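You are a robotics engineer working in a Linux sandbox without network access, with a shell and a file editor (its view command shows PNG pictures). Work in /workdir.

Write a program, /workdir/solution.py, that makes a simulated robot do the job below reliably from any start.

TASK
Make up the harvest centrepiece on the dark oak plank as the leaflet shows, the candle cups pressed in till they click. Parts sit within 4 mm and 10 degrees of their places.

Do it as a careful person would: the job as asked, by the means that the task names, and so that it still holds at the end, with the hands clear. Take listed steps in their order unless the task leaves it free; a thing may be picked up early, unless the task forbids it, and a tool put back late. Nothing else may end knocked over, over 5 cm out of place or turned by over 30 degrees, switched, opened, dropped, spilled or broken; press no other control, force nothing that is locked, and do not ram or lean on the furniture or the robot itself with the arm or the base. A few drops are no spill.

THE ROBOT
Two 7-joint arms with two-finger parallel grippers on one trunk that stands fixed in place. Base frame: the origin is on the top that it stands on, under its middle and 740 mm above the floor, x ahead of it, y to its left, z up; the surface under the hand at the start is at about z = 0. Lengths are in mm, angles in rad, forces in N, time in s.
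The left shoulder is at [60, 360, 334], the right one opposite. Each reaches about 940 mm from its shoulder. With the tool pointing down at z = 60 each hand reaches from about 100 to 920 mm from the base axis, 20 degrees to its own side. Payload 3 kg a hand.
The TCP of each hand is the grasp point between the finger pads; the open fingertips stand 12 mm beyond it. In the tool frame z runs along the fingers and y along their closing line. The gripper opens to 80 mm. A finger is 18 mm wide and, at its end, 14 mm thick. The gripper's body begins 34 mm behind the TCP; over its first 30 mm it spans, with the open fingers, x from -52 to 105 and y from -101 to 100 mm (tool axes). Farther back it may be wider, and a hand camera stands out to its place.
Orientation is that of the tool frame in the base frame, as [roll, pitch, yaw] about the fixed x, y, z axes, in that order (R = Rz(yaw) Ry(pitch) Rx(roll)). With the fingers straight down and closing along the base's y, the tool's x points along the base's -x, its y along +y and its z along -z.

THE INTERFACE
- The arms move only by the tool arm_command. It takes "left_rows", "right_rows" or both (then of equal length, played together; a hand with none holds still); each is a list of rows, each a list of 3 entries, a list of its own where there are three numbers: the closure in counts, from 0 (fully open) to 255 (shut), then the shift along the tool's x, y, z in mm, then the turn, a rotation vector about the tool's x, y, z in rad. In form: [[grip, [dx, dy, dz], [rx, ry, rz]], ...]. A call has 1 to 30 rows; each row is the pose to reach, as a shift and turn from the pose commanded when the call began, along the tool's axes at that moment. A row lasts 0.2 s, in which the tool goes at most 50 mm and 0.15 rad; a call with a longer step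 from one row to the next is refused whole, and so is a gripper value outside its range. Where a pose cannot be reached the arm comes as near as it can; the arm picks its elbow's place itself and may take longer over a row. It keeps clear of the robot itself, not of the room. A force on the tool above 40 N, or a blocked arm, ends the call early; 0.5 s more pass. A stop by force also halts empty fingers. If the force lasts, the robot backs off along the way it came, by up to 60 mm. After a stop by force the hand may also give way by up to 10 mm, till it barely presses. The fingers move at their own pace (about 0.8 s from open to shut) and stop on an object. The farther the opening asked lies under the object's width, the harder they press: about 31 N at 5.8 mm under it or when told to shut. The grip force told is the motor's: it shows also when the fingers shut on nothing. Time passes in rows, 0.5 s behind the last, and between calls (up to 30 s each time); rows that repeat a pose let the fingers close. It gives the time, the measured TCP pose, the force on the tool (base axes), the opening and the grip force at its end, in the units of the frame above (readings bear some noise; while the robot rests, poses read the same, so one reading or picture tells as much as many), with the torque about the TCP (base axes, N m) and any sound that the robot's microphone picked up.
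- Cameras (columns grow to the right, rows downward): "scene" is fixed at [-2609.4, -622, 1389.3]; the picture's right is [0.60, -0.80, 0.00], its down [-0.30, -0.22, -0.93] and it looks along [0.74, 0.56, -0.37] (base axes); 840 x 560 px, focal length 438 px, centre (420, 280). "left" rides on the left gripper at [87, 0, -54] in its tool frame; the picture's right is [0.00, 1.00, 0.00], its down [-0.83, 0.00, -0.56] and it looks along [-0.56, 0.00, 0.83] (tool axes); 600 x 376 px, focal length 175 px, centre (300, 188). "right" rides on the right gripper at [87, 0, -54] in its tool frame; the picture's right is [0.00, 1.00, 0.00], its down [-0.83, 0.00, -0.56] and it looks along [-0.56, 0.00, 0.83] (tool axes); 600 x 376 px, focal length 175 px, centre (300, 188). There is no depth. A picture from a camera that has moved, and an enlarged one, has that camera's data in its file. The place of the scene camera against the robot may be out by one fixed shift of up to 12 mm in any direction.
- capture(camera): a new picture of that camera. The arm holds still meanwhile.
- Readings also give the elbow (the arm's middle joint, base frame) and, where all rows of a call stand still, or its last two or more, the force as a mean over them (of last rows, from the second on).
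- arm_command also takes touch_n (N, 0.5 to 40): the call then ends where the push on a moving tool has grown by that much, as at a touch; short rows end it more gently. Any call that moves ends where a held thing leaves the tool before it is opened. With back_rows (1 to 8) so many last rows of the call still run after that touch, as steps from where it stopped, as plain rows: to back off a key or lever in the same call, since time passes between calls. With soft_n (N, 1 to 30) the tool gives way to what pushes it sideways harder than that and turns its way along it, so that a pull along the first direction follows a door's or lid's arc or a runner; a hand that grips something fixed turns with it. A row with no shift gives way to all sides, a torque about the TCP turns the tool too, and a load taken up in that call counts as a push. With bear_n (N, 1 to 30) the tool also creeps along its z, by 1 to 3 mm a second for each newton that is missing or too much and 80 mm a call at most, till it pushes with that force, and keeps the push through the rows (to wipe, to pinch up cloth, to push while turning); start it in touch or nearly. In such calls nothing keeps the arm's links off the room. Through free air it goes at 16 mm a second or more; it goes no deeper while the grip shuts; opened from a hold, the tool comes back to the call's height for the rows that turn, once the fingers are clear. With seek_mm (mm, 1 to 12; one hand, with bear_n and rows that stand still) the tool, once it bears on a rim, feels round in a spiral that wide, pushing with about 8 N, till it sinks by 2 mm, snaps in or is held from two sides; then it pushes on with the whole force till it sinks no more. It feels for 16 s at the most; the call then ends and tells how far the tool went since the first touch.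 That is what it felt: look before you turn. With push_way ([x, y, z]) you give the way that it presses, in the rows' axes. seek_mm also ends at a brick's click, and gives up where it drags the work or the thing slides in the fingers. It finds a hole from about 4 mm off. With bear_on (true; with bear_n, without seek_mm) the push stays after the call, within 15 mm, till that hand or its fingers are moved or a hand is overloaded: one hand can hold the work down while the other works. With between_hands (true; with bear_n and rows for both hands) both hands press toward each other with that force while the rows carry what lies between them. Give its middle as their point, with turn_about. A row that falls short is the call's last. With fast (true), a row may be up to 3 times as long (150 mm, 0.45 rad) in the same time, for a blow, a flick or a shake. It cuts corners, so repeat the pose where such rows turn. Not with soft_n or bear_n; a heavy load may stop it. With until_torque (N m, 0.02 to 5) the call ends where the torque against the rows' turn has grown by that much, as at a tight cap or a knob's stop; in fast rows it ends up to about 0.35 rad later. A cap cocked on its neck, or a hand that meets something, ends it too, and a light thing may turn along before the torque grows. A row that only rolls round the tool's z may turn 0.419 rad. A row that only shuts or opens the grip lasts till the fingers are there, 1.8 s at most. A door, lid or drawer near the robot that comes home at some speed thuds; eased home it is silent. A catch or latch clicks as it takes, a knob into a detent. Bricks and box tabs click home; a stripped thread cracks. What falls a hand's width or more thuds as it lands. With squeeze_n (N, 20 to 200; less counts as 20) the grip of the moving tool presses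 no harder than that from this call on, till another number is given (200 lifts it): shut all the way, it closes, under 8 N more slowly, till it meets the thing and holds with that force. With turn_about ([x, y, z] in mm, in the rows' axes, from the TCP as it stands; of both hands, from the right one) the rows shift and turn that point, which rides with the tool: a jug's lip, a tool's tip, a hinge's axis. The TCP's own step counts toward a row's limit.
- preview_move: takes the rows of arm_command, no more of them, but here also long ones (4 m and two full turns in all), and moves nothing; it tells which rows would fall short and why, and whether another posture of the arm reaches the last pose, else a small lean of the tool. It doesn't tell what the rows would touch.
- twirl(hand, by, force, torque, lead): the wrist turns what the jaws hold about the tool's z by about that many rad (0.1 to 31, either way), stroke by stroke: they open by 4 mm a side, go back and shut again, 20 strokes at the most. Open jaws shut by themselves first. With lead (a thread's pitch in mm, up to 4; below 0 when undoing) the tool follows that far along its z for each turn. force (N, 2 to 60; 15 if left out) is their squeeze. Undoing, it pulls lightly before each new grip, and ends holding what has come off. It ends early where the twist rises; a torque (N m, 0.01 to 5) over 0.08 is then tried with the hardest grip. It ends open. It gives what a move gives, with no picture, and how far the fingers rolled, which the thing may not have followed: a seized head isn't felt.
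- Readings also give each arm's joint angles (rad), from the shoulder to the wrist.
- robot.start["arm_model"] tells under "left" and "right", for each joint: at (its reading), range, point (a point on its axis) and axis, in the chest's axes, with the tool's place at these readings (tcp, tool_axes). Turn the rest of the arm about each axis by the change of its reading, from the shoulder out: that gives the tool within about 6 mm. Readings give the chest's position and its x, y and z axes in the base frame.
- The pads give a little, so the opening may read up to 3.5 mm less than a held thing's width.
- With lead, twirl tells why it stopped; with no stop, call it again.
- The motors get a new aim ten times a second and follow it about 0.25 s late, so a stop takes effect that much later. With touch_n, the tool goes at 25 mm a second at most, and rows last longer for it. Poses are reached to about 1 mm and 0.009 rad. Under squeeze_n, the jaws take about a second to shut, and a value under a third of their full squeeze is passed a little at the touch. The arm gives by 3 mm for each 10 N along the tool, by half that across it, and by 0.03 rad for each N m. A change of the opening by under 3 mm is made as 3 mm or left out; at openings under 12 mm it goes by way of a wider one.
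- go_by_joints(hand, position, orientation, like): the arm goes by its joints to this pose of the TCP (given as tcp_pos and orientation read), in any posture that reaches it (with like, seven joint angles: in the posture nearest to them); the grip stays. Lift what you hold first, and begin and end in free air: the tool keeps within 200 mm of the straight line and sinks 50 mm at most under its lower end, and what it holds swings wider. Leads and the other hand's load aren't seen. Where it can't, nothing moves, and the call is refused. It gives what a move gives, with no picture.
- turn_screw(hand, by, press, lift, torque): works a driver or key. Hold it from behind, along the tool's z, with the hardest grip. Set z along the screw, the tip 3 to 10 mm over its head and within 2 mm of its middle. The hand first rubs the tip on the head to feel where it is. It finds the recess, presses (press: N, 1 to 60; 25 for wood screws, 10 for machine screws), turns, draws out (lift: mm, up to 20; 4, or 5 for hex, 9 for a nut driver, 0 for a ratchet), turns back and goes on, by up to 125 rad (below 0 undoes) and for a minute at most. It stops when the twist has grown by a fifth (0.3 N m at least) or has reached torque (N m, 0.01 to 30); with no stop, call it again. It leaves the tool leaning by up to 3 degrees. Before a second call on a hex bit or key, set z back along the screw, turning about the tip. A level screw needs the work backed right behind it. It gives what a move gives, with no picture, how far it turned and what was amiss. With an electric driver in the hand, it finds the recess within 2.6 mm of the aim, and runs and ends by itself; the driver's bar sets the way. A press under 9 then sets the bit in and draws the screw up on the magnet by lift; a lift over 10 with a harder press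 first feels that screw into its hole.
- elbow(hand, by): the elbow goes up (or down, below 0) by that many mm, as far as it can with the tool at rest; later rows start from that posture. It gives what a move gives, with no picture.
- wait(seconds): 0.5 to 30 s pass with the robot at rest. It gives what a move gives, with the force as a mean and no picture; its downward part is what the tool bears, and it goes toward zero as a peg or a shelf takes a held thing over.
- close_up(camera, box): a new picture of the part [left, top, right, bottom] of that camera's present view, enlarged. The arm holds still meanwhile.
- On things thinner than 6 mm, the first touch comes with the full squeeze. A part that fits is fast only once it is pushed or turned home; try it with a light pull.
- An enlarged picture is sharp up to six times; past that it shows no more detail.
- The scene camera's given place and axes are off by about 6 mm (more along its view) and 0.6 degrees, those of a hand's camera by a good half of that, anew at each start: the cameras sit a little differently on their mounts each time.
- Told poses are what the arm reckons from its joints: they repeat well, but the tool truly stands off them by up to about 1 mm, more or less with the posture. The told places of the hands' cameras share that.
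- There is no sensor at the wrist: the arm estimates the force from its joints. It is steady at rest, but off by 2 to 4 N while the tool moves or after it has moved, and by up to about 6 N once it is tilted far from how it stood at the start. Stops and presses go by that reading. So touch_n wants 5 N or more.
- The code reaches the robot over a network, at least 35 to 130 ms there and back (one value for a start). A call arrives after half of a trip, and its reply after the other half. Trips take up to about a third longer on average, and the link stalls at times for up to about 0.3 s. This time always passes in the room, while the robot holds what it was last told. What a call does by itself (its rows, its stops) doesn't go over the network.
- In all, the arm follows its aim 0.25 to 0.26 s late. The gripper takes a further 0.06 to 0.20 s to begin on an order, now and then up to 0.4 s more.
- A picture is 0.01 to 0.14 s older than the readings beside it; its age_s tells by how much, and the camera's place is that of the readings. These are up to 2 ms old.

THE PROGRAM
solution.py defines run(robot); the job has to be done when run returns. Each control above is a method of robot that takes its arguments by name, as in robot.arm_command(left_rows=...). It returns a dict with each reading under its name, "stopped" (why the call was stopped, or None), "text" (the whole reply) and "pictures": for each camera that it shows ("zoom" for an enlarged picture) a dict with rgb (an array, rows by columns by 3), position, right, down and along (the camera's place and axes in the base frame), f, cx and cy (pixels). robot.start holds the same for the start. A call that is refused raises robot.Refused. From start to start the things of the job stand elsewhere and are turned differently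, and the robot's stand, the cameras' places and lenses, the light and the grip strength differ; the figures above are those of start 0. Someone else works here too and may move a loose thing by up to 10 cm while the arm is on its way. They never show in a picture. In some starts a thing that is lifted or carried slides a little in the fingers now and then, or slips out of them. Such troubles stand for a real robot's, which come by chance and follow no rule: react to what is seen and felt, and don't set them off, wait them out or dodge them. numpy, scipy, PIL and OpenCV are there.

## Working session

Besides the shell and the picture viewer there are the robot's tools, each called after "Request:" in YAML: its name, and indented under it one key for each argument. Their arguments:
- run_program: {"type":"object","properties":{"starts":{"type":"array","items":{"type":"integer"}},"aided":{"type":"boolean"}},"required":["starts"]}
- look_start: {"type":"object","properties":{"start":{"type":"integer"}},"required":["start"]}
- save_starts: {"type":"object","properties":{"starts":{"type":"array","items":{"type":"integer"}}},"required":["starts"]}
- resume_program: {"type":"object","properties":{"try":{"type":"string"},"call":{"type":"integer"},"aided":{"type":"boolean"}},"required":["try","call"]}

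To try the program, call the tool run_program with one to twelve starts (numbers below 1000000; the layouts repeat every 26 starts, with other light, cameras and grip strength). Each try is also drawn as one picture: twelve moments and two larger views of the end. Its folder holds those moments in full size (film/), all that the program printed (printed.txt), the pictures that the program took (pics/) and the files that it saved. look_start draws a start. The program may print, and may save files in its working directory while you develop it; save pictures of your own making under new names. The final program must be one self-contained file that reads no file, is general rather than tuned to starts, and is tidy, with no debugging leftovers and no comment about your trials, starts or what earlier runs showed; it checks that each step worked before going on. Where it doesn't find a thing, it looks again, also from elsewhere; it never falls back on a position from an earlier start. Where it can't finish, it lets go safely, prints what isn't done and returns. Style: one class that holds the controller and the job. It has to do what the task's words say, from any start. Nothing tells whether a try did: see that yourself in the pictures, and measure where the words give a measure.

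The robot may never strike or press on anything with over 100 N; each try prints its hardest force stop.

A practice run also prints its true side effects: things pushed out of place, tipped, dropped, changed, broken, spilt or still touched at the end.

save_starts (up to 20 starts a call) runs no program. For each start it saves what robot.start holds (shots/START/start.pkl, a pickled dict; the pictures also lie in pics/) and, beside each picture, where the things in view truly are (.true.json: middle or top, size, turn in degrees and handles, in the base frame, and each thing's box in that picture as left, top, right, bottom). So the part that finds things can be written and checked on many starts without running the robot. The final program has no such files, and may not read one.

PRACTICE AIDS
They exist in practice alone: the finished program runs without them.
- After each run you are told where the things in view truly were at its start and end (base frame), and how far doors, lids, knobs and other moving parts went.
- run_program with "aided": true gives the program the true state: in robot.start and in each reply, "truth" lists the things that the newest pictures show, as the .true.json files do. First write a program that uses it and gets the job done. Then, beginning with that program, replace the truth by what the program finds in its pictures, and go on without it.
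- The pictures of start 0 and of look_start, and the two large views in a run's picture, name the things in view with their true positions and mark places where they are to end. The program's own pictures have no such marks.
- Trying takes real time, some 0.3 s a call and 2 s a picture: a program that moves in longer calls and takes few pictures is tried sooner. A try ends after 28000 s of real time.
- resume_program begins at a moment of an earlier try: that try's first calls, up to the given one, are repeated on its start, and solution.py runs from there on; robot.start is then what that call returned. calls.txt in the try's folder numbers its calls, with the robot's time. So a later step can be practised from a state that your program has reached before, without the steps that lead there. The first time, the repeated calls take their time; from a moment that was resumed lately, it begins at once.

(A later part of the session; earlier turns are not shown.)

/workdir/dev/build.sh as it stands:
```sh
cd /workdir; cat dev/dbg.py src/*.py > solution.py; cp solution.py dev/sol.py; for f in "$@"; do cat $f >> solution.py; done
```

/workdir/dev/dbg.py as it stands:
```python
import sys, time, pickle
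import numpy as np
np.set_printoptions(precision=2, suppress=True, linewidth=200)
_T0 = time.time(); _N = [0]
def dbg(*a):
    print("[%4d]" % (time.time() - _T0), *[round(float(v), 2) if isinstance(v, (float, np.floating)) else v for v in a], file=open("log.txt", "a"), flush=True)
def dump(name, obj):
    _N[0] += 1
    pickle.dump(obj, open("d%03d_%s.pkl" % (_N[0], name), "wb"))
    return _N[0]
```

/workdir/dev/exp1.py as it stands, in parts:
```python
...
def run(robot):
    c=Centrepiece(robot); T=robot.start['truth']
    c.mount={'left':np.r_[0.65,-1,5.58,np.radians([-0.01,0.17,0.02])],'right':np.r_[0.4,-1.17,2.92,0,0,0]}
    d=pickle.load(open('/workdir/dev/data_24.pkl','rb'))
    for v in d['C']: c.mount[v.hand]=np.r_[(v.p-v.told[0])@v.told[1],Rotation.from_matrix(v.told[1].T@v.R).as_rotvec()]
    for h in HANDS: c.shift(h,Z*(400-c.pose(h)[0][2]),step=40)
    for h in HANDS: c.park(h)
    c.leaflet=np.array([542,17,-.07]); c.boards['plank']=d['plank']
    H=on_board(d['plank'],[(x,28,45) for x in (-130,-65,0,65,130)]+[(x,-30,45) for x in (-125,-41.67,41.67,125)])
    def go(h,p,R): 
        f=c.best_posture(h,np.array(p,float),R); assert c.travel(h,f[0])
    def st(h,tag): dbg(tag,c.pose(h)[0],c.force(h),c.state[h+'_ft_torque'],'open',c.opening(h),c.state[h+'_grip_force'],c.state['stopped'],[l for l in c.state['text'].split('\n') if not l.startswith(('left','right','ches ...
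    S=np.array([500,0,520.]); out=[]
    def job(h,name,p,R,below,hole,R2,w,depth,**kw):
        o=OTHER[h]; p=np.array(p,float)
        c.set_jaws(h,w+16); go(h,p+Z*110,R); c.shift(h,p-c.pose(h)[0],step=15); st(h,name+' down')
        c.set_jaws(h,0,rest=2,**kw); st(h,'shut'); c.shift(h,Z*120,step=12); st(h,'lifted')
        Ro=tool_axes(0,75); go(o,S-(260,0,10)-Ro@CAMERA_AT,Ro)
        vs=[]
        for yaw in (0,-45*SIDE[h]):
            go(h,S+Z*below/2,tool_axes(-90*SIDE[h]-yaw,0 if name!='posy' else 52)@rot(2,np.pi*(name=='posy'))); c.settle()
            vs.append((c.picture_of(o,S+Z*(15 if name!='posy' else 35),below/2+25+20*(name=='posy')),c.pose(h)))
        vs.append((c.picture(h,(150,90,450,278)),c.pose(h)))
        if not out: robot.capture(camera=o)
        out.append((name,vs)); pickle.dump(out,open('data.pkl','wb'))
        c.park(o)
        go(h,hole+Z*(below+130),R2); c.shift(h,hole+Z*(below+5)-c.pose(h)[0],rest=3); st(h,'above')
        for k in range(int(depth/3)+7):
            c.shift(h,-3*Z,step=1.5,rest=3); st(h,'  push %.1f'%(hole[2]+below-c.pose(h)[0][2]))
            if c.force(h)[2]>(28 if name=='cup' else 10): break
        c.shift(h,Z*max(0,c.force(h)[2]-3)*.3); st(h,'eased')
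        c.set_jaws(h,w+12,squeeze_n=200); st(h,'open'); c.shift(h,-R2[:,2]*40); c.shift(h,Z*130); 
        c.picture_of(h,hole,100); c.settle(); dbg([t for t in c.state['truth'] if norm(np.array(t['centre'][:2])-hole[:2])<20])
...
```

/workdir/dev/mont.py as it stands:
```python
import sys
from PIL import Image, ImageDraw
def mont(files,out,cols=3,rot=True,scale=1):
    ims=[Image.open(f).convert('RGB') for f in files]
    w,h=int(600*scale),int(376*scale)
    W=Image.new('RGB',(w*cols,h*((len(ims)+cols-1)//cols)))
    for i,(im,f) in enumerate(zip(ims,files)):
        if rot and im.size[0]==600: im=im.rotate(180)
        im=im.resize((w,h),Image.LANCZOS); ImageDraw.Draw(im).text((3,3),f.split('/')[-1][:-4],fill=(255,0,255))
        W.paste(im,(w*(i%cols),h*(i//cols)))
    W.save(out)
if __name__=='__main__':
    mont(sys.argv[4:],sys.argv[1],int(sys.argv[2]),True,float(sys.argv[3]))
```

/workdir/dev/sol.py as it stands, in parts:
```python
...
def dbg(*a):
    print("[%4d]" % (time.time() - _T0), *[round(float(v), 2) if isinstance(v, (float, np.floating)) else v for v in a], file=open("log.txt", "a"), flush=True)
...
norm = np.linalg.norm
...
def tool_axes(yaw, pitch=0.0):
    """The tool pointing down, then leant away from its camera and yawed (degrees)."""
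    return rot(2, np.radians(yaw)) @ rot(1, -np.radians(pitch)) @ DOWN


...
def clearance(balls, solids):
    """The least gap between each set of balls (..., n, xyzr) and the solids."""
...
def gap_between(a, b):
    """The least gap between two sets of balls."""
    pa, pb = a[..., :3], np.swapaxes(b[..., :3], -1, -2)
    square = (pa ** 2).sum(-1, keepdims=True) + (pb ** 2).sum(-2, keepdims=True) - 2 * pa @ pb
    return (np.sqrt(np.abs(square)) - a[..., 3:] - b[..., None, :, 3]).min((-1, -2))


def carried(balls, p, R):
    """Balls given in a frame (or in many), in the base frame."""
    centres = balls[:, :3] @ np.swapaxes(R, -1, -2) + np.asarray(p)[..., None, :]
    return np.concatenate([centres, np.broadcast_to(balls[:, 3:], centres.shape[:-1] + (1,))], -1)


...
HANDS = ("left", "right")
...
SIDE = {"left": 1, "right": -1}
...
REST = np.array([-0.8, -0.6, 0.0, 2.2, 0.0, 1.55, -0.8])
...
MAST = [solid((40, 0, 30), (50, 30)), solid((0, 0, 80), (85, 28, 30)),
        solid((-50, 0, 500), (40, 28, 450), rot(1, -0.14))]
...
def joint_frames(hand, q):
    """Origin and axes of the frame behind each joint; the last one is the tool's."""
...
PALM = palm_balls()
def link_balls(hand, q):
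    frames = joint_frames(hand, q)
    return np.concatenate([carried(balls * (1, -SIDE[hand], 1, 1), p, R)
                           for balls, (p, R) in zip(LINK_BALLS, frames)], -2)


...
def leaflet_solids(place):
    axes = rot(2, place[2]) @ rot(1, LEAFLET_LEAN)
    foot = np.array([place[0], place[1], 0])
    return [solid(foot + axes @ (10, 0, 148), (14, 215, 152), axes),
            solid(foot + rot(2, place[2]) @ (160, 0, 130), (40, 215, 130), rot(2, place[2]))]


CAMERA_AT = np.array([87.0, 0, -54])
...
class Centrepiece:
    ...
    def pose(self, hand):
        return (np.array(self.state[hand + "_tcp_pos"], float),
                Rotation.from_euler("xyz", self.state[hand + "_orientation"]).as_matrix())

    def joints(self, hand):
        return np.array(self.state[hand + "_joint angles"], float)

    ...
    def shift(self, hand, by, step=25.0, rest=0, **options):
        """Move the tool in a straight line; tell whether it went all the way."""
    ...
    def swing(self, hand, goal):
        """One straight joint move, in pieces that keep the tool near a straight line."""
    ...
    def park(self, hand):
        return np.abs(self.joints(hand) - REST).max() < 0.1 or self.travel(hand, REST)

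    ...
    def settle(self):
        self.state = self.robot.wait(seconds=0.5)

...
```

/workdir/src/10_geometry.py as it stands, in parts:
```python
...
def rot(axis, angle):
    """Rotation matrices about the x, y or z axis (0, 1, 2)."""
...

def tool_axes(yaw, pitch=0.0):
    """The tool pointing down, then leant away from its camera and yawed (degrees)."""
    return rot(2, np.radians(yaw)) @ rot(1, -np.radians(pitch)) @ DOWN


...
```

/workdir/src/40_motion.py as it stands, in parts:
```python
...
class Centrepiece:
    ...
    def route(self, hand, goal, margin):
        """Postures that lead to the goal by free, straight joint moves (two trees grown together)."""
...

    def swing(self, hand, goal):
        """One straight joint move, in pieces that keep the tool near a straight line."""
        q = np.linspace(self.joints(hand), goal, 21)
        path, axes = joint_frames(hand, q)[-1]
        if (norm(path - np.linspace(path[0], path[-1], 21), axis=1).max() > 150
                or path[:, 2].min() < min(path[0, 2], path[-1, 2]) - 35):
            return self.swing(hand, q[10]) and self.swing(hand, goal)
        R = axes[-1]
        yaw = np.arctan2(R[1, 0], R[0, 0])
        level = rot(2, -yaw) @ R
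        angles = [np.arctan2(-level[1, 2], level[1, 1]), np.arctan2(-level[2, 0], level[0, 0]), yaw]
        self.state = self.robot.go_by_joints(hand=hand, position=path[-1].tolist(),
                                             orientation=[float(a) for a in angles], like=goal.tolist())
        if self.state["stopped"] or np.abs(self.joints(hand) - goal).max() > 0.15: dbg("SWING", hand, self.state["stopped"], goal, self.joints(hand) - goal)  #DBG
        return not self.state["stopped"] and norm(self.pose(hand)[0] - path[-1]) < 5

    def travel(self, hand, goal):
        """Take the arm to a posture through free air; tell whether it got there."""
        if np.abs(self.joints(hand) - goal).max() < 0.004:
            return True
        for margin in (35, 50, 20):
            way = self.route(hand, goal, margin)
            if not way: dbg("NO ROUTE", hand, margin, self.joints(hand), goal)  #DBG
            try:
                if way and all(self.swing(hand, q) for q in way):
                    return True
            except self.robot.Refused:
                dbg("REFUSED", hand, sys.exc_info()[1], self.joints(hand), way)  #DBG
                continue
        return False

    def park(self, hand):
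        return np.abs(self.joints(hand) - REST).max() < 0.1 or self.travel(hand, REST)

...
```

Request:
run_program:
  starts: [24]
  aided: true

```text
start 24: the program crashed; ended at 69 s after 42 calls; force stops 0; side effects: none; picture: runs/009_start24/film.png
truly, at the start (base frame, mm): oak plank middle [332.0, 126.0, 23.0], turned -90.0 degrees; short candle middle [404.0, 455.0, 63.0], turned -113.0 degrees; tall candle middle [433.0, 525.0, 83.0], turned -113.0 degrees; short candle middle [376.0, 386.0, 63.0], turned -113.0 degrees; white gourd middle [293.0, -386.0, 30.0], turned 141.0 degrees; orange gourd middle [208.0, -8.0, 28.0], turned 17.0 degrees; green gourd middle [460.0, -242.0, 28.0], turned -22.0 degrees; striped gourd middle [206.0, -80.0, 31.0], turned 24.0 degrees; heather posy middle [463.0, -120.0, 14.0], turned 16.0 degrees; heather posy middle [129.0, -125.0, 14.0], turned 138.0 degrees; candle cup middle [229.0, 426.0, 21.0], turned -22.0 degrees; candle cup middle [188.0, 171.0, 21.0], turned -127.0 degrees; candle cup middle [456.0, 165.0, 21.0], turned -163.0 degrees; centrepiece leaflet middle [638.0, 10.0, 133.0], turned -94.0 degrees; candle block middle [372.0, 469.0, 17.0], turned -113.0 degrees; gourd block middle [325.0, -235.0, 17.0], turned -90.0 degrees
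truly, at the end (base frame, mm): oak plank middle [332.0, 126.0, 23.0], turned -90.0 degrees; short candle middle [404.0, 455.0, 63.0], turned -113.0 degrees; tall candle middle [433.0, 525.0, 83.0], turned -113.0 degrees; short candle middle [376.0, 386.0, 63.0], turned -113.0 degrees; white gourd middle [293.0, -386.0, 30.0], turned 141.0 degrees; orange gourd middle [208.0, -8.0, 28.0], turned 17.0 degrees; green gourd middle [460.0, -242.0, 28.0], turned -22.0 degrees; striped gourd middle [206.0, -80.0, 31.0], turned 24.0 degrees; heather posy middle [463.0, -120.0, 14.0], turned 16.0 degrees; heather posy middle [129.0, -125.0, 14.0], turned 138.0 degrees; candle cup middle [229.0, 426.0, 21.0], turned -22.0 degrees; candle cup middle [188.0, 171.0, 21.0], turned -127.0 degrees; candle cup middle [360.0, 126.0, 50.0], turned -164.0 degrees; centrepiece leaflet middle [638.0, 10.0, 133.0], turned -94.0 degrees; candle block middle [372.0, 469.0, 17.0], turned -113.0 degrees; gourd block middle [325.0, -235.0, 17.0], turned -90.0 degrees
Traceback (most recent call last):
  File "solution.py", line 543, in run
    job('left','cup',(188,171,33),tool_axes(-90),33,H[0],tool_axes(-90),28,16,squeeze_n=20)
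    ~~~^^^^^^^^^^^^^^^^^^^^^^^^^^^^^^^^^^^^^^^^^^^^^^^^^^^^^^^^^^^^^^^^^^^^^^^^^^^^^^^^^^^^
  File "solution.py", line 524, in job
    c.set_jaws(h,w+16); go(h,p+Z*110,R); c.shift(h,p-c.pose(h)[0],step=15); st(h,name+' down')
                        ~~^^^^^^^^^^^^^
  File "solution.py", line 519, in go
    f=c.best_posture(h,np.array(p,float),R); assert c.travel(h,f[0])
                                                               ~^^^
TypeError: 'NoneType' object is not subscriptable
```

```bash
cd /workdir; sed 's/  */ /g; s/None \[\]//' runs/009_start24/log.txt | cut -c7-260 | awk '!/push -/'
```

```text
up down [456. 165.4 33.2] [ 1.2 0.5 -0.8] [0.0, 0.17, 0.09] open 44.1 0.1 
hut [456.1 165.2 32.7] [ 0.93 0.54 -0.77] [-0.02, 0.11, 0.14] open 27.6 27.5 
lifted [456.2 165. 153.7] [ 0.7 -0.6 -3. ] [0.09, 0.01, -0.02] open 27.6 26.6 
SWING left None [ 0.15 -0. -0.02 1.73 -0.16 1.35 -1.48] [-0.4 0. 0.4 -0. -0. 0. -0. ]
above [358.9 125.6 82.5] [ 0.69 0.67 -2.02] [-0.05, 0.08, -0.02] open 27.6 27.1 
push 0.8 [358.8 125.7 77.2] [ 0.45 0.92 -1.89] [-0.05, -0.01, 0.02] open 27.6 27.2 
push 3.2 [359.4 125.5 74.8] [ 1.67 0.34 -1.02] [0.08, -0.19, 0.03] open 27.6 27.0 
push 5.1 [359.8 125.5 72.9] [0.27 1.12 2.71] [0.13, 0.02, 0.07] open 27.6 26.4 
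push 7.7 [360.1 126. 70.3] [3.89 3.89 3.54] [0.16, 0.11, 0.1] open 27.6 27.4 
push 10.2 [360.3 126. 67.8] [2.41 5.16 5.95] [0.22, 0.03, 0.01] open 27.6 26.9 
push 11.3 [360.2 125.8 66.7] [ 0.94 6.63 10.66] [0.18, 0.08, -0.02] open 27.6 27.0 
push 12.5 [360.3 125.5 65.5] [-0.06 6.04 16.16] [0.25, 0.21, 0.03] open 27.6 26.7 
push 15.8 [360.4 125.9 62.2] [-0.88 3.99 14.31] [0.21, 0.07, 0.0] open 27.6 27.0 None ['heard: snap']
push 16.2 [360.5 126. 61.8] [-2.57 7.13 23.9 ] [0.03, 0.19, 0.02] open 27.6 26.7 
push 16.4 [360.5 125.8 61.6] [-5.47 8.69 32.74] [-0.07, 0.25, 0.01] open 27.6 27.0 
eased [360.5 125.9 61.6] [1.8 3.4 6.9] [-0.08, 0.1, -0.02] open 27.6 27.1 
open [360.4 125.9 61.6] [ 0.36 0.29 -1.59] [0.08, 0.09, 0.0] open 39.5 0.0 
[{'name': 'candle cup', 'centre': [360.0, 126.0, 50.0], 'size': [42.0, 42.0, 42.0], 'yaw': -164.0, 'tilt': 0, 'foot_top_z': [29.0, 71.0]}]
```

```bash
cd /workdir/dev; sed -i "s/job('left','cup',(188,171,33),tool_axes(-90),33,H\[0\],tool_axes(-90)/job('right','cup',(188,171,33),tool_axes(90),33,H[0],tool_axes(90)/; s/c.set_jaws(h,w+16);/c.park(o); c.set_jaws(h,w+16);/; s/f=c.best_posture(h,np.array(p,float),R);/f=c.best_posture(h,np.array(p,float),R,need=5);/" exp1.py; sed -i "s/c.leaflet=np.array(\[542,17,-.07\]);/c.leaflet=np.array([542,17,-.07]); c.parts=[SimpleNamespace(tip=np.array([360,126,100]),h=60)][:0];/; s/^    job('left','short'.*/&\n    c.parts=[SimpleNamespace(tip=np.array([375,126,100]),h=110),SimpleNamespace(tip=np.array([375,256,80]),h=85),SimpleNamespace(tip=np.array([375,61,80]),h=70)]/" exp1.py; sh build.sh dev/exp1.py
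```

```text
(no output)
```

Request:
run_program:
  starts: [24]
  aided: true

```text
start 24: the program crashed; ended at 83 s after 48 calls; force stops 0; side effects: cp cup1 is still touched; picture: runs/010_start24/film.png
truly, at the start (base frame, mm): oak plank middle [332.0, 126.0, 23.0], turned -90.0 degrees; short candle middle [404.0, 455.0, 63.0], turned -113.0 degrees; tall candle middle [433.0, 525.0, 83.0], turned -113.0 degrees; short candle middle [376.0, 386.0, 63.0], turned -113.0 degrees; white gourd middle [293.0, -386.0, 30.0], turned 141.0 degrees; orange gourd middle [208.0, -8.0, 28.0], turned 17.0 degrees; green gourd middle [460.0, -242.0, 28.0], turned -22.0 degrees; striped gourd middle [206.0, -80.0, 31.0], turned 24.0 degrees; heather posy middle [463.0, -120.0, 14.0], turned 16.0 degrees; heather posy middle [129.0, -125.0, 14.0], turned 138.0 degrees; candle cup middle [229.0, 426.0, 21.0], turned -22.0 degrees; candle cup middle [188.0, 171.0, 21.0], turned -127.0 degrees; candle cup middle [456.0, 165.0, 21.0], turned -163.0 degrees; centrepiece leaflet middle [638.0, 10.0, 133.0], turned -94.0 degrees; candle block middle [372.0, 469.0, 17.0], turned -113.0 degrees; gourd block middle [325.0, -235.0, 17.0], turned -90.0 degrees
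truly, at the end (base frame, mm): oak plank middle [332.0, 126.0, 23.0], turned -90.0 degrees; short candle middle [404.0, 455.0, 63.0], turned -113.0 degrees; tall candle middle [433.0, 525.0, 83.0], turned -113.0 degrees; short candle middle [376.0, 386.0, 63.0], turned -113.0 degrees; white gourd middle [293.0, -386.0, 30.0], turned 141.0 degrees; orange gourd middle [208.0, -8.0, 28.0], turned 17.0 degrees; green gourd middle [460.0, -242.0, 28.0], turned -22.0 degrees; striped gourd middle [206.0, -80.0, 31.0], turned 24.0 degrees; heather posy middle [463.0, -120.0, 14.0], turned 16.0 degrees; heather posy middle [129.0, -125.0, 14.0], turned 138.0 degrees; candle cup middle [188.0, 171.0, 141.0], turned -128.0 degrees; candle cup middle [361.0, 126.0, 50.0], turned -164.0 degrees; candle block middle [372.0, 469.0, 17.0], turned -113.0 degrees; gourd block middle [325.0, -235.0, 17.0], turned -90.0 degrees
Traceback (most recent call last):
  File "solution.py", line 543, in run
    job('right','cup',(188,171,33),tool_axes(90),33,H[0],tool_axes(90),28,16,squeeze_n=20)
    ~~~^^^^^^^^^^^^^^^^^^^^^^^^^^^^^^^^^^^^^^^^^^^^^^^^^^^^^^^^^^^^^^^^^^^^^^^^^^^^^^^^^^^
  File "solution.py", line 526, in job
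    Ro=tool_axes(0,75); go(o,S-(260,0,10)-Ro@CAMERA_AT,Ro)
                        ~~^^^^^^^^^^^^^^^^^^^^^^^^^^^^^^^^
  File "solution.py", line 519, in go
    f=c.best_posture(h,np.array(p,float),R,need=5); assert c.travel(h,f[0])
                                                                      ~^^^
TypeError: 'NoneType' object is not subscriptable
```

```bash
cd /workdir; sed 's/  */ /g; s/None \[\]//; s/\[[-0-9.]*, [-0-9.]*, [-0-9.]*\] open/o/' runs/010_start24/log.txt | cut -c7-230 | awk '!/push -|SWING|lifted|eased| down/' | tail -n +15
```

```text
[{'name': 'candle cup', 'centre': [361.0, 126.0, 50.0], 'size': [42.0, 42.0, 42.0], 'yaw': -164.0, 'tilt': 0, 'foot_top_z': [29.0, 71.0]}]
shut [187.6 171.3 33.1] [-0.12 0.48 -0.51] o 28.1 16.5 
```

```bash
cd /workdir/dev; python3 - <<'EOF'
s=open('exp1.py').read()
s=s.replace("S=np.array([500,0,520.])","S=np.array([480,0,470.])")
s=s.replace("        Ro=tool_axes(0,75); go(o,S-(260,0,10)-Ro@CAMERA_AT,Ro)\n","")
s=s.replace("for yaw in (0,-45*SIDE[h]):","for yaw in (-45*SIDE[h],15*SIDE[h]):")
s=s.replace("; c.settle()\n            vs.append","; Ro=tool_axes(45*SIDE[h],75)\n            if not vs: go(o,S-(200,200*SIDE[h],20)-Ro@CAMERA_AT,Ro)\n            c.settle()\n            vs.append")
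s=s.replace("if not out: robot","if len(out)<2: robot")
open('exp1.py','w').write(s)
EOF
sh build.sh dev/exp1.py
```

```text
(no output)
```

Request:
run_program:
  starts: [24]
  aided: true

```text
start 24: the program crashed; ended at 159 s after 100 calls; force stops 1, the hardest at 42 N; side effects: cp posy0 is still touched; picture: runs/011_start24/film.png
truly, at the start (base frame, mm): oak plank middle [332.0, 126.0, 23.0], turned -90.0 degrees; short candle middle [404.0, 455.0, 63.0], turned -113.0 degrees; tall candle middle [433.0, 525.0, 83.0], turned -113.0 degrees; short candle middle [376.0, 386.0, 63.0], turned -113.0 degrees; white gourd middle [293.0, -386.0, 30.0], turned 141.0 degrees; orange gourd middle [208.0, -8.0, 28.0], turned 17.0 degrees; green gourd middle [460.0, -242.0, 28.0], turned -22.0 degrees; striped gourd middle [206.0, -80.0, 31.0], turned 24.0 degrees; heather posy middle [463.0, -120.0, 14.0], turned 16.0 degrees; heather posy middle [129.0, -125.0, 14.0], turned 138.0 degrees; candle cup middle [229.0, 426.0, 21.0], turned -22.0 degrees; candle cup middle [188.0, 171.0, 21.0], turned -127.0 degrees; candle cup middle [456.0, 165.0, 21.0], turned -163.0 degrees; centrepiece leaflet middle [638.0, 10.0, 133.0], turned -94.0 degrees; candle block middle [372.0, 469.0, 17.0], turned -113.0 degrees; gourd block middle [325.0, -235.0, 17.0], turned -90.0 degrees
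truly, at the end (base frame, mm): oak plank middle [332.0, 126.0, 23.0], turned -90.0 degrees; short candle middle [404.0, 455.0, 63.0], turned -113.0 degrees; tall candle middle [433.0, 525.0, 83.0], turned -113.0 degrees; short candle middle [376.0, 386.0, 63.0], turned -113.0 degrees; white gourd middle [293.0, -386.0, 30.0], turned 141.0 degrees; orange gourd middle [208.0, -8.0, 28.0], turned 17.0 degrees; green gourd middle [460.0, -242.0, 28.0], turned -22.0 degrees; striped gourd middle [206.0, -80.0, 31.0], turned 24.0 degrees; heather posy middle [479.0, 7.0, 511.0], turned -166.0 degrees; heather posy middle [129.0, -125.0, 14.0], turned 138.0 degrees; candle cup middle [229.0, 426.0, 21.0], turned -22.0 degrees; candle cup middle [359.0, 256.0, 50.0], turned -128.0 degrees; candle cup middle [360.0, 126.0, 50.0], turned -165.0 degrees; centrepiece leaflet middle [642.0, 11.0, 133.0], turned -93.0 degrees
Traceback (most recent call last):
  File "solution.py", line 546, in run
    job('right','posy',g+Z*5.5,tool_axes(106,30),46,H[3],tool_axes(180,-52),16,25)
    ~~~^^^^^^^^^^^^^^^^^^^^^^^^^^^^^^^^^^^^^^^^^^^^^^^^^^^^^^^^^^^^^^^^^^^^^^^^^^^
  File "solution.py", line 536, in job
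    go(h,hole+Z*(below+130),R2); c.shift(h,hole+Z*(below+5)-c.pose(h)[0],rest=3); st(h,'above')
    ~~^^^^^^^^^^^^^^^^^^^^^^^^^
  File "solution.py", line 519, in go
    f=c.best_posture(h,np.array(p,float),R,need=5); assert c.travel(h,f[0])
                                                           ~~~~~~~~^^^^^^^^
AssertionError
```

```bash
cd /workdir; sed 's/  */ /g; s/None \[\]//; s/\[[-0-9.]*, [-0-9.]*, [-0-9.]*\] open/o/' runs/011_start24/log.txt | cut -c7-230 | awk '!/push -|SWING|lifted|eased| down/' | tail -n +15
```

```text
[{'name': 'candle cup', 'centre': [360.0, 126.0, 50.0], 'size': [42.0, 42.0, 42.0], 'yaw': -165.0, 'tilt': 0, 'foot_top_z': [29.0, 71.0]}]
shut [188.3 170.6 32.6] [-0.23 0.33 1.1 ] o 28.1 15.9 None ['stops so far: 1, the hardest at 42 N']
above [358.8 255.6 83.1] [0.21 0.71 0.07] o 28.1 16.1 None ['stops so far: 1, the hardest at 42 N']
 push 0.4 [358.8 255.7 77.6] [0.18 0.41 1.09] o 28.1 16.0 None ['stops so far: 1, the hardest at 42 N']
 push 3.4 [359.1 255.9 74.6] [-0.35 0.06 0.52] o 28.1 16.0 None ['stops so far: 1, the hardest at 42 N']
 push 5.0 [359.2 256.2 73. ] [-1.01 -2.09 4.52] o 28.1 16.2 None ['stops so far: 1, the hardest at 42 N']
 push 6.1 [359.3 256.3 71.9] [-1.09 -2.94 7.76] o 28.1 16.3 None ['stops so far: 1, the hardest at 42 N']
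 push 10.0 [359.6 255.8 68. ] [ 0.93 -2.16 6.01] o 28.1 15.7 None ['stops so far: 1, the hardest at 42 N']
 push 10.7 [359.7 255.8 67.3] [ 0.06 -3.97 9.89] o 28.1 15.9 None ['stops so far: 1, the hardest at 42 N']
 push 11.7 [359.6 256.1 66.3] [-0.64 -5.66 13.56] o 28.1 16.8 None ['stops so far: 1, the hardest at 42 N']
 push 12.6 [359.5 256.3 65.4] [-2.28 -8.88 19.23] o 28.1 15.8 None ['stops so far: 1, the hardest at 42 N']
 push 16.9 [359.8 256.1 61.1] [-2.1 -6.13 18.6 ] o 28.1 15.8 None ['heard: snap', 'stops so far: 1, the hardest at 42 N']
 push 17.0 [359.8 256.1 61. ] [ -3.7 -10.15 24.88] o 28.1 16.1 None ['stops so far: 1, the hardest at 42 N']
 push 17.0 [359.8 256.1 61. ] [-4.31 -9.93 29.79] o 28.1 16.4 None ['stops so far: 1, the hardest at 42 N']
 open [359.7 256. 61. ] [-0.87 0.46 2.38] o 40.1 0.1 None ['stops so far: 1, the hardest at 42 N']
 [{'name': 'candle cup', 'centre': [359.0, 256.0, 50.0], 'size': [42.0, 42.0, 42.0], 'yaw': -128.0, 'tilt': 0, 'foot_top_z': [29.0, 71.0]}]
 shut [ 458.3 -102.3 17.6] [-1.45 -0.56 2.17] o 14.6 26.8 None ['stops so far: 1, the hardest at 42 N']
 REFUSED right it found no way there; nothing moved [ 0.19 -0.17 0.25 2.02 0.99 1.28 1.44] [array([-0.55, -0.41, 1.61, 2.49, -1.11, 0.45, -1.01])]
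 REFUSED right it found no way there; nothing moved [ 0.19 -0.17 0.25 2.02 0.99 1.28 1.44] [array([-0.55, -0.41, 1.61, 2.49, -1.11, 0.45, -1.01])]
 REFUSED right it found no way there; nothing moved [ 0.19 -0.17 0.25 2.02 0.99 1.28 1.44] [array([-0.55, -0.41, 1.61, 2.49, -1.11, 0.45, -1.01])]
```

```bash
cd /workdir; grep -n -E "SWING" runs/011_start24/log.txt | cut -c1-300; grep -n -m1 -B2 "stops so" runs/011_start24/log.txt | cut -c1-250; sed -n '38,52p' runs/011_start24/calls.txt; cd dev; cat > t_prof2.py <<'EOF'
from sol import *
from rect import rect,hcat,vcat
def P(v): return dict(position=v.p,right=v.R[:,0],down=v.R[:,1],along=v.R[:,2],f=v.f,cx=v.centre[0]+.5,cy=v.centre[1]+.5,rgb=v.rgb)
EOF
python3 - <<'EOF'
from sol import *
a=np.array([ 0.19,-0.17,0.25,2.02,0.99,1.28,1.44]);b=np.array([-0.55, -0.41, 1.61, 2.49, -1.11, 0.45, -1.01])
q=np.linspace(a,b,11);p,R=joint_frames('right',q)[-1]
print(np.c_[p,norm(p-np.linspace(p[0],p[-1],11),axis=1),joint_frames('right',q)[3][0],clearance(link_balls('right',q),MAST),gap_between(link_balls('right',q),link_balls('left',REST))])
EOF
cd ..; python3 dev/mont.py v/a.png 3 0.7 $(ls runs/011_start24/pics/*.png | grep -v 000_ | sed -n '1p;4p;9p;11,13p')
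```

```text
11-[  50]   push 10.4 [360.3 125.6  67.6] [-1.17  5.39 11.75] [0.27, 0.0, 0.07] open 27.4 27.2 None []
12-[  52]   push 13.3 [360.3 125.7  64.7] [-1.46  5.83 13.65] [0.31, 0.09, 0.08] open 27.4 27.0 None []
13:[  54]   push 16.7 [360.4 125.5  61.3] [-0.21  5.2  14.57] [0.1, 0.09, 0.01] open 27.4 26.7 stopped in row 4 (left hand): the force on the tool passed its limit at 42 N (the readings are from after the stop); the commanded pose is now the measured
38 59.9 s arm_command
39 61.7 s arm_command
40 61.9 s close_up
41 63.0 s wait
42 65.7 s go_by_joints
43 66.9 s arm_command
44 69.1 s go_by_joints
45 71.2 s go_by_joints
46 73.4 s arm_command
47 75.3 s arm_command
48 77.9 s arm_command
49 80.6 s go_by_joints
50 82.5 s go_by_joints
51 84.3 s go_by_joints
52 85.5 s wait
[[ 478.51    2.43  493.04    0.     81.01 -335.17  658.97  200.    409.3 ]
 [ 467.82   -1.1   452.68   15.83   70.39 -327.52  658.81  200.    373.31]
 [ 461.53   -6.98  420.22   27.99   59.75 -318.84  657.99  191.93  329.43]
 [ 458.49  -11.8   395.27   37.65   49.27 -309.18  656.43  181.47  292.2 ]
 [ 456.76  -12.66  376.19   45.42   39.11 -298.61  654.09  170.95  264.89]
 [ 454.04   -7.78  360.23   51.09   29.44 -287.22  650.91  160.27  250.05]
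 [ 448.01    3.1   343.95   53.6    20.41 -275.12  646.87  135.19  248.41]
 [ 436.68   18.58  323.85   51.34   12.15 -262.43  641.98  115.15  233.31]
 [ 418.71   35.66  297.06   42.6     4.8  -249.3   636.26  100.8   194.49]
 [ 393.48   50.2   262.03   25.85   -1.55 -235.88  629.75   83.57  161.59]
 [ 361.23   57.52  219.      0.     -6.82 -222.33  622.52   65.14  151.28]]
```

View /workdir/v/a.png

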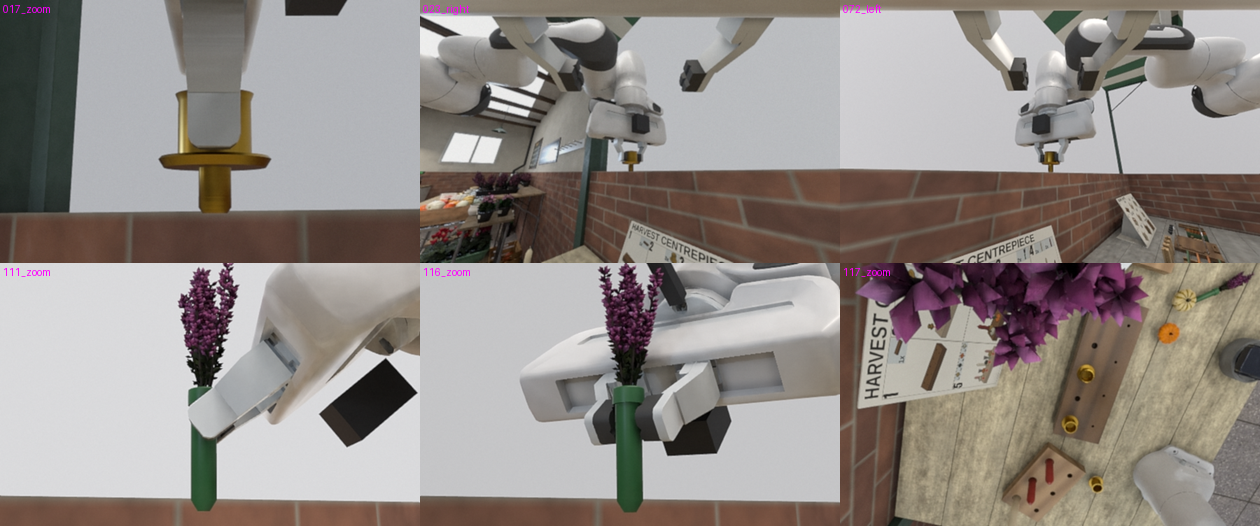

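```bash
cd /workdir/dev; python3 - <<'EOF'
s=open('exp1.py').read()
s=s.replace("S=np.array([480,0,470.])","S=np.array([470,0,490.])")
s=s.replace("(-45*SIDE[h],15*SIDE[h])","(-70*SIDE[h],-10*SIDE[h])").replace("tool_axes(45*SIDE[h],75)","tool_axes(30*SIDE[h],80)").replace("(200,200*SIDE[h],20)","(235,85*SIDE[h],45)")
s=s.replace("""    for h in HANDS: c.shift(h,Z*(400-c.pose(h)[0][2]),step=40)
    for h in HANDS: c.park(h)
""","    c.grip['right']=255\n").replace("T=robot.start['truth']","")
a=s.index("        c.park(o); c.set_jaws"); b=s.index("        go(h,hole+Z*(below+130)")
s=s[:a]+"        if name!='posy':\n"+''.join('    '+l+'\n' for l in s[a:b].splitlines())+s[b:]
s='\n'.join(l for l in s.splitlines() if "'cup',(" not in l)
s=s.replace("tool_axes(180,-52)","tool_axes(-140,-52)").replace("if len(out)<2: robot","if 0: robot")
open('exp1.py','w').write(s+'\n')
EOF
sh build.sh dev/exp1.py; tail -5 ../runs/011_start24/calls.txt
```

```text
93 153.5 s wait
94 153.6 s close_up
95 153.8 s close_up
96 155.8 s go_by_joints
97 158.3 s go_by_joints
```

Request:
resume_program:
  try: "011_start24"
  call: 97
  aided: true

```text
start 24: the program crashed; ended at 159 s after 3 calls; force stops 1, the hardest at 42 N; side effects: cp posy0 is still touched; picture: runs/012_start24/film.png
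truly, at the start (base frame, mm): oak plank middle [332.0, 126.0, 23.0], turned -90.0 degrees; short candle middle [404.0, 455.0, 63.0], turned -113.0 degrees; tall candle middle [433.0, 525.0, 83.0], turned -113.0 degrees; short candle middle [376.0, 386.0, 63.0], turned -113.0 degrees; white gourd middle [293.0, -386.0, 30.0], turned 141.0 degrees; orange gourd middle [208.0, -8.0, 28.0], turned 17.0 degrees; green gourd middle [460.0, -242.0, 28.0], turned -22.0 degrees; striped gourd middle [206.0, -80.0, 31.0], turned 24.0 degrees; heather posy middle [463.0, -120.0, 14.0], turned 16.0 degrees; heather posy middle [129.0, -125.0, 14.0], turned 138.0 degrees; candle cup middle [229.0, 426.0, 21.0], turned -22.0 degrees; candle cup middle [188.0, 171.0, 21.0], turned -127.0 degrees; candle cup middle [456.0, 165.0, 21.0], turned -163.0 degrees; centrepiece leaflet middle [638.0, 10.0, 133.0], turned -94.0 degrees; candle block middle [372.0, 469.0, 17.0], turned -113.0 degrees; gourd block middle [325.0, -235.0, 17.0], turned -90.0 degrees
truly, at the end (base frame, mm): oak plank middle [332.0, 126.0, 23.0], turned -90.0 degrees; short candle middle [404.0, 455.0, 63.0], turned -113.0 degrees; tall candle middle [433.0, 525.0, 83.0], turned -113.0 degrees; short candle middle [376.0, 386.0, 63.0], turned -113.0 degrees; white gourd middle [293.0, -386.0, 30.0], turned 141.0 degrees; orange gourd middle [208.0, -8.0, 28.0], turned 17.0 degrees; green gourd middle [460.0, -242.0, 28.0], turned -22.0 degrees; striped gourd middle [206.0, -80.0, 31.0], turned 24.0 degrees; heather posy middle [479.0, 7.0, 511.0], turned -166.0 degrees; heather posy middle [129.0, -125.0, 14.0], turned 138.0 degrees; candle cup middle [229.0, 426.0, 21.0], turned -22.0 degrees; candle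 cup middle [359.0, 256.0, 50.0], turned -128.0 degrees; candle cup middle [360.0, 126.0, 50.0], turned -165.0 degrees; centrepiece leaflet middle [642.0, 11.0, 133.0], turned -93.0 degrees
Traceback (most recent call last):
  File "solution.py", line 544, in run
    job('right','posy',g+Z*5.5,tool_axes(106,30),46,H[3],tool_axes(-140,-52),16,25)
    ~~~^^^^^^^^^^^^^^^^^^^^^^^^^^^^^^^^^^^^^^^^^^^^^^^^^^^^^^^^^^^^^^^^^^^^^^^^^^^^
  File "solution.py", line 536, in job
    go(h,hole+Z*(below+130),R2); c.shift(h,hole+Z*(below+5)-c.pose(h)[0],rest=3); st(h,'above')
    ~~^^^^^^^^^^^^^^^^^^^^^^^^^
  File "solution.py", line 518, in go
    f=c.best_posture(h,np.array(p,float),R,need=5); assert c.travel(h,f[0])
                                                           ~~~~~~~~^^^^^^^^
AssertionError
```

```bash
cd /workdir; sed 's/  */ /g; s/None \[\]//; s/None \[.stops so.*//; s/\[[-0-9.]*, [-0-9.]*, [-0-9.]*\] open/o/' runs/012*/log.txt | cut -c7-200 | awk '!/push -|SWING|lifted|eased| down/'
```

```text
 REFUSED right it found no way there; nothing moved [ 0.19 -0.17 0.25 2.02 0.99 1.28 1.44] [array([-0.34, 0.01, 1.25, 2.45, -2.44, 0.27, -0.56])]
 REFUSED right it found no way there; nothing moved [ 0.19 -0.17 0.25 2.02 0.99 1.28 1.44] [array([-0.34, 0.01, 1.25, 2.45, -2.44, 0.27, -0.56])]
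 REFUSED right it found no way there; nothing moved [ 0.19 -0.17 0.25 2.02 0.99 1.28 1.44] [array([-0.34, 0.01, 1.25, 2.45, -2.44, 0.27, -0.56])]
```

```bash
cd /workdir/dev; cat > exp2.py <<'EOF'
def run(robot):
    c=Centrepiece(robot); c.grip['right']=255; h='right'
    a=c.joints(h)
    for b in ([-0.34, 0.01, 1.25, 2.45, -2.44, 0.27, -0.56],[-0.55, -0.41, 1.61, 2.49, -1.11, 0.45, -1.01]):
        done=[a]
        for q in np.linspace(a,b,11)[1:]:
            try: r=c.swing(h,q); done.append(q)
            except robot.Refused as e: r=str(e)
            p,R=joint_frames(h,q)[-1]; L=link_balls(h,q); T=carried(PALM,p,R)
            dbg(r,q,p,'tool-forearm',gap_between(T,L[15:21]),'mast',clearance(np.vstack([L,T]),MAST),'leaf',clearance(np.vstack([L,T]),leaflet_solids([546,17,-.07])))
        for q in done[::-1][1:]:
            try: c.swing(h,q)
            except robot.Refused as e: dbg('back',e)
EOF
sh build.sh dev/exp2.py
```

```text
(no output)
```

Request:
resume_program:
  try: "011_start24"
  call: 97

```text
start 24: the program ran to its end; ended at 208 s after 40 calls; force stops 0; side effects: cp posy0 is still touched; picture: runs/013_start24/film.png
truly, at the start (base frame, mm): oak plank middle [332.0, 126.0, 23.0], turned -90.0 degrees; short candle middle [404.0, 455.0, 63.0], turned -113.0 degrees; tall candle middle [433.0, 525.0, 83.0], turned -113.0 degrees; short candle middle [376.0, 386.0, 63.0], turned -113.0 degrees; white gourd middle [293.0, -386.0, 30.0], turned 141.0 degrees; orange gourd middle [208.0, -8.0, 28.0], turned 17.0 degrees; green gourd middle [460.0, -242.0, 28.0], turned -22.0 degrees; striped gourd middle [206.0, -80.0, 31.0], turned 24.0 degrees; heather posy middle [463.0, -120.0, 14.0], turned 16.0 degrees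; heather posy middle [129.0, -125.0, 14.0], turned 138.0 degrees; candle cup middle [229.0, 426.0, 21.0], turned -22.0 degrees; candle cup middle [188.0, 171.0, 21.0], turned -127.0 degrees; candle cup middle [456.0, 165.0, 21.0], turned -163.0 degrees; centrepiece leaflet middle [638.0, 10.0, 133.0], turned -94.0 degrees; candle block middle [372.0, 469.0, 17.0], turned -113.0 degrees; gourd block middle [325.0, -235.0, 17.0], turned -90.0 degrees
truly, at the end (base frame, mm): oak plank middle [332.0, 126.0, 23.0], turned -90.0 degrees; short candle middle [404.0, 455.0, 63.0], turned -113.0 degrees; tall candle middle [433.0, 525.0, 83.0], turned -113.0 degrees; short candle middle [376.0, 386.0, 63.0], turned -113.0 degrees; white gourd middle [293.0, -386.0, 30.0], turned 141.0 degrees; orange gourd middle [208.0, -8.0, 28.0], turned 17.0 degrees; green gourd middle [460.0, -242.0, 28.0], turned -22.0 degrees; striped gourd middle [206.0, -80.0, 31.0], turned 24.0 degrees; heather posy middle [479.0, 7.0, 510.0], turned -166.0 degrees; heather posy middle [129.0, -125.0, 14.0], turned 138.0 degrees; candle cup middle [229.0, 426.0, 21.0], turned -22.0 degrees; candle cup middle [359.0, 256.0, 50.0], turned -128.0 degrees; candle cup middle [360.0, 126.0, 50.0], turned -165.0 degrees; centrepiece leaflet middle [642.0, 11.0, 133.0], turned -93.0 degrees
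```

```bash
cd /workdir; sed 's/  */ /g' runs/013*/log.txt | cut -c6-200
```

```text
True [ 0.13 -0.15 0.35 2.06 0.65 1.18 1.24] [487.38 -25.66 425.71] tool-forearm 26.58 mast 200.0 leaf 200.0
True [ 0.08 -0.13 0.45 2.11 0.3 1.08 1.04] [500. -52.29 381.81] tool-forearm 26.58 mast 200.0 leaf 194.37
True [ 0.03 -0.12 0.55 2.15 -0.04 0.98 0.84] [515.75 -68.99 356.97] tool-forearm 26.58 mast 199.09 leaf 179.72
True [-0.02 -0.1 0.65 2.19 -0.38 0.88 0.64] [529.55 -69.24 344.44] tool-forearm 26.58 mast 196.22 leaf 172.94
True [-0.08 -0.08 0.75 2.24 -0.72 0.77 0.44] [535.26 -52.01 336.39] tool-forearm 26.58 mast 194.12 leaf 172.71
True [-0.13 -0.06 0.85 2.28 -1.07 0.67 0.24] [527.45 -21.64 325.98] tool-forearm 26.58 mast 192.79 leaf 177.01
 True [-0.18 -0.04 0.95 2.32 -1.41 0.57 0.04] [503.26 13.61 308.89] tool-forearm 26.58 mast 192.19 leaf 193.61
 SWING right None [-0.23 -0.03 1.05 2.36 -1.75 0.47 -0.16] [ 0.2 0.01 -0.19 -0. 0. 0.01 -0. ]
 True [-0.23 -0.03 1.05 2.36 -1.75 0.47 -0.16] [463.58 43.95 283.94] tool-forearm 20.82 mast 192.31 leaf 200.0
 SWING right None [-0.29 -0.01 1.15 2.41 -2.1 0.37 -0.36] [ 0.28 0. -0.28 0. 0. 0. 0. ]
 True [-0.29 -0.01 1.15 2.41 -2.1 0.37 -0.36] [413.28 60.82 252.82] tool-forearm 12.97 mast 172.31 leaf 200.0
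 SWING right None [-0.34 0.01 1.25 2.45 -2.44 0.27 -0.56] [ 0.37 -0. -0.36 -0. 0.01 0. -0. ]
 True [-0.34 0.01 1.25 2.45 -2.44 0.27 -0.56] [360.37 59.28 219.25] tool-forearm 7.06 mast 153.45 leaf 200.0
 SWING right None [-0.29 -0.01 1.15 2.41 -2.1 0.37 -0.36] [ 0.3 0. -0.3 0. 0.01 0. -0.01]
 SWING right None [-0.23 -0.03 1.05 2.36 -1.75 0.47 -0.16] [ 0.23 0.01 -0.23 -0. -0. 0.01 -0.01]
 SWING right None [-0.18 -0.04 0.95 2.32 -1.41 0.57 0.04] [ 0.17 0.01 -0.16 -0. -0.01 0.01 0. ]
 True [ 0.11 -0.19 0.38 2.07 0.78 1.2 1.19] [469.58 -3.07 451.99] tool-forearm 26.58 mast 200.0 leaf 200.0
 True [ 0.04 -0.22 0.52 2.11 0.57 1.11 0.95] [463.03 -8.72 419.68] tool-forearm 26.58 mast 192.07 leaf 200.0
 True [-0.03 -0.24 0.66 2.16 0.36 1.03 0.7 ] [459.74 -13.3 394.85] tool-forearm 26.58 mast 181.55 leaf 200.0
 True [-0.11 -0.27 0.79 2.21 0.15 0.95 0.46] [457.8 -13.93 375.88] tool-forearm 26.58 mast 170.98 leaf 200.0
 True [-0.18 -0.29 0.93 2.26 -0.06 0.86 0.21] [454.9 -8.83 360. ] tool-forearm 26.58 mast 160.46 leaf 200.0
 True [-0.26 -0.31 1.07 2.3 -0.27 0.78 -0.03] [448.69 2.28 343.8 ] tool-forearm 26.58 mast 135.86 leaf 200.0
 True [-0.33 -0.34 1.2 2.35 -0.48 0.7 -0.28] [437.21 17.98 323.76] tool-forearm 16.1 mast 115.63 leaf 200.0
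 True [-0.4 -0.36 1.34 2.4 -0.69 0.62 -0.52] [419.06 35.28 297.01] tool-forearm 8.05 mast 101.1 leaf 200.0
 True [-0.48 -0.39 1.47 2.44 -0.9 0.53 -0.77] [393.65 50.02 262.02] tool-forearm 3.65 mast 83.68 leaf 200.0
 True [-0.55 -0.41 1.61 2.49 -1.11 0.45 -1.01] [361.23 57.52 219. ] tool-forearm 3.69 mast 65.14 leaf 200.0
```

```bash
cd /workdir; python3 - <<'EOF'
s=open('src/40_motion.py').read()
a=s.index("    def swing("); b=s.index("    def park(")
s=s[:a]+'''    def swing(self, hand, goal):
        """One straight joint move, in pieces short enough for the robot to take as they are."""
        q = np.linspace(self.joints(hand), goal, 21)
        path, axes = joint_frames(hand, q)[-1]
        bulge = norm(path - np.linspace(path[0], path[-1], 21), axis=1).max()
        if bulge < 150 and path[:, 2].min() > min(path[0, 2], path[-1, 2]) - 35:
            try:
                self.state = self.robot.go_by_joints(hand=hand, position=path[-1].tolist(),
                                                     orientation=roll_pitch_yaw(axes[-1]), like=goal.tolist())
                if self.state["stopped"] or norm(np.array(self.state[hand + "_elbow"]) - joint_frames(hand, goal)[3][0]) > 20 or "heard" in self.state: dbg("SWING", hand, self.state["stopped"], self.state.get("heard"), goal, self.joints(hand) - goal)  #DBG
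                return not self.state["stopped"] and norm(self.pose(hand)[0] - path[-1]) < 5
            except self.robot.Refused:
                if norm(path[-1] - path[0]) < 40 and np.abs(q[-1] - q[0]).max() < 0.4:
                    dbg("REFUSED", hand, sys.exc_info()[1], q[0], goal)  #DBG
                    return False
        return self.swing(hand, q[10]) and self.swing(hand, goal)

    def travel(self, hand, goal):
        """Take the arm to a posture through free air; tell whether it got there."""
        if np.abs(self.joints(hand) - goal).max() < 0.004:
            return True
        for margin in (35, 50, 20):
            way = self.route(hand, goal, margin)
            if not way: dbg("NO ROUTE", hand, margin, self.joints(hand), goal)  #DBG
            if way and all(self.swing(hand, q) for q in way):
                return True
        return False

'''+s[b:]
open('src/40_motion.py','w').write(s)
s=open('src/10_geometry.py').read()
s=s.replace('''def tool_axes(''','''def roll_pitch_yaw(R):
    yaw = np.arctan2(R[1, 0], R[0, 0])
    rest = rot(2, -yaw) @ R
    return np.array([np.arctan2(-rest[1, 2], rest[1, 1]), np.arctan2(-rest[2, 0], rest[0, 0]), yaw]).tolist()


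def tool_axes(''')
open('src/10_geometry.py','w').write(s)
EOF
sh dev/build.sh dev/exp1.py
```

```text
(no output)
```

Request:
resume_program:
  try: "011_start24"
  call: 97
  aided: true

```text
start 24: the program crashed; ended at 445 s after 171 calls; force stops 0; side effects: cp striped broken; picture: runs/014_start24/film.png
truly, at the start (base frame, mm): oak plank middle [332.0, 126.0, 23.0], turned -90.0 degrees; short candle middle [404.0, 455.0, 63.0], turned -113.0 degrees; tall candle middle [433.0, 525.0, 83.0], turned -113.0 degrees; short candle middle [376.0, 386.0, 63.0], turned -113.0 degrees; white gourd middle [293.0, -386.0, 30.0], turned 141.0 degrees; orange gourd middle [208.0, -8.0, 28.0], turned 17.0 degrees; green gourd middle [460.0, -242.0, 28.0], turned -22.0 degrees; striped gourd middle [206.0, -80.0, 31.0], turned 24.0 degrees; heather posy middle [463.0, -120.0, 14.0], turned 16.0 degrees; heather posy middle [129.0, -125.0, 14.0], turned 138.0 degrees; candle cup middle [229.0, 426.0, 21.0], turned -22.0 degrees; candle cup middle [188.0, 171.0, 21.0], turned -127.0 degrees; candle cup middle [456.0, 165.0, 21.0], turned -163.0 degrees; centrepiece leaflet middle [638.0, 10.0, 133.0], turned -94.0 degrees; candle block middle [372.0, 469.0, 17.0], turned -113.0 degrees; gourd block middle [325.0, -235.0, 17.0], turned -90.0 degrees
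truly, at the end (base frame, mm): oak plank middle [332.0, 126.0, 23.0], turned -90.0 degrees; short candle middle [359.0, 256.0, 106.0], turned 1.0 degrees; tall candle middle [361.0, 125.0, 126.0], turned -90.0 degrees; short candle middle [376.0, 386.0, 63.0], turned -113.0 degrees; white gourd middle [293.0, -386.0, 30.0], turned 141.0 degrees; orange gourd middle [302.0, 167.0, 51.0], turned -73.0 degrees; green gourd middle [460.0, -242.0, 28.0], turned -22.0 degrees; striped gourd middle [303.0, 0.0, 54.0], turned -67.0 degrees; heather posy middle [740.0, -517.0, 14.0], turned -151.0 degrees; heather posy middle [129.0, -125.0, 14.0], turned 138.0 degrees; candle cup middle [359.0, 256.0, 50.0], turned -128.0 degrees; candle cup middle [360.0, 126.0, 50.0], turned -165.0 degrees; gourd block middle [325.0, -235.0, 17.0], turned -90.0 degrees; centrepiece leaflet middle [642.0, 11.0, 133.0], turned -93.0 degrees
Traceback (most recent call last):
  File "solution.py", line 554, in run
    job('right','white',(293,-386,36),tool_axes(90,20),36,H[7],tool_axes(0,20),47,22)
    ~~~^^^^^^^^^^^^^^^^^^^^^^^^^^^^^^^^^^^^^^^^^^^^^^^^^^^^^^^^^^^^^^^^^^^^^^^^^^^^^^
  File "solution.py", line 527, in job
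    c.park(o); c.set_jaws(h,w+16); go(h,p+Z*110,R); c.shift(h,p-c.pose(h)[0],step=15); st(h,name+' down')
                                   ~~^^^^^^^^^^^^^
  File "solution.py", line 521, in go
    f=c.best_posture(h,np.array(p,float),R,need=5); assert c.travel(h,f[0])
                                                                      ~^^^
TypeError: 'NoneType' object is not subscriptable
```

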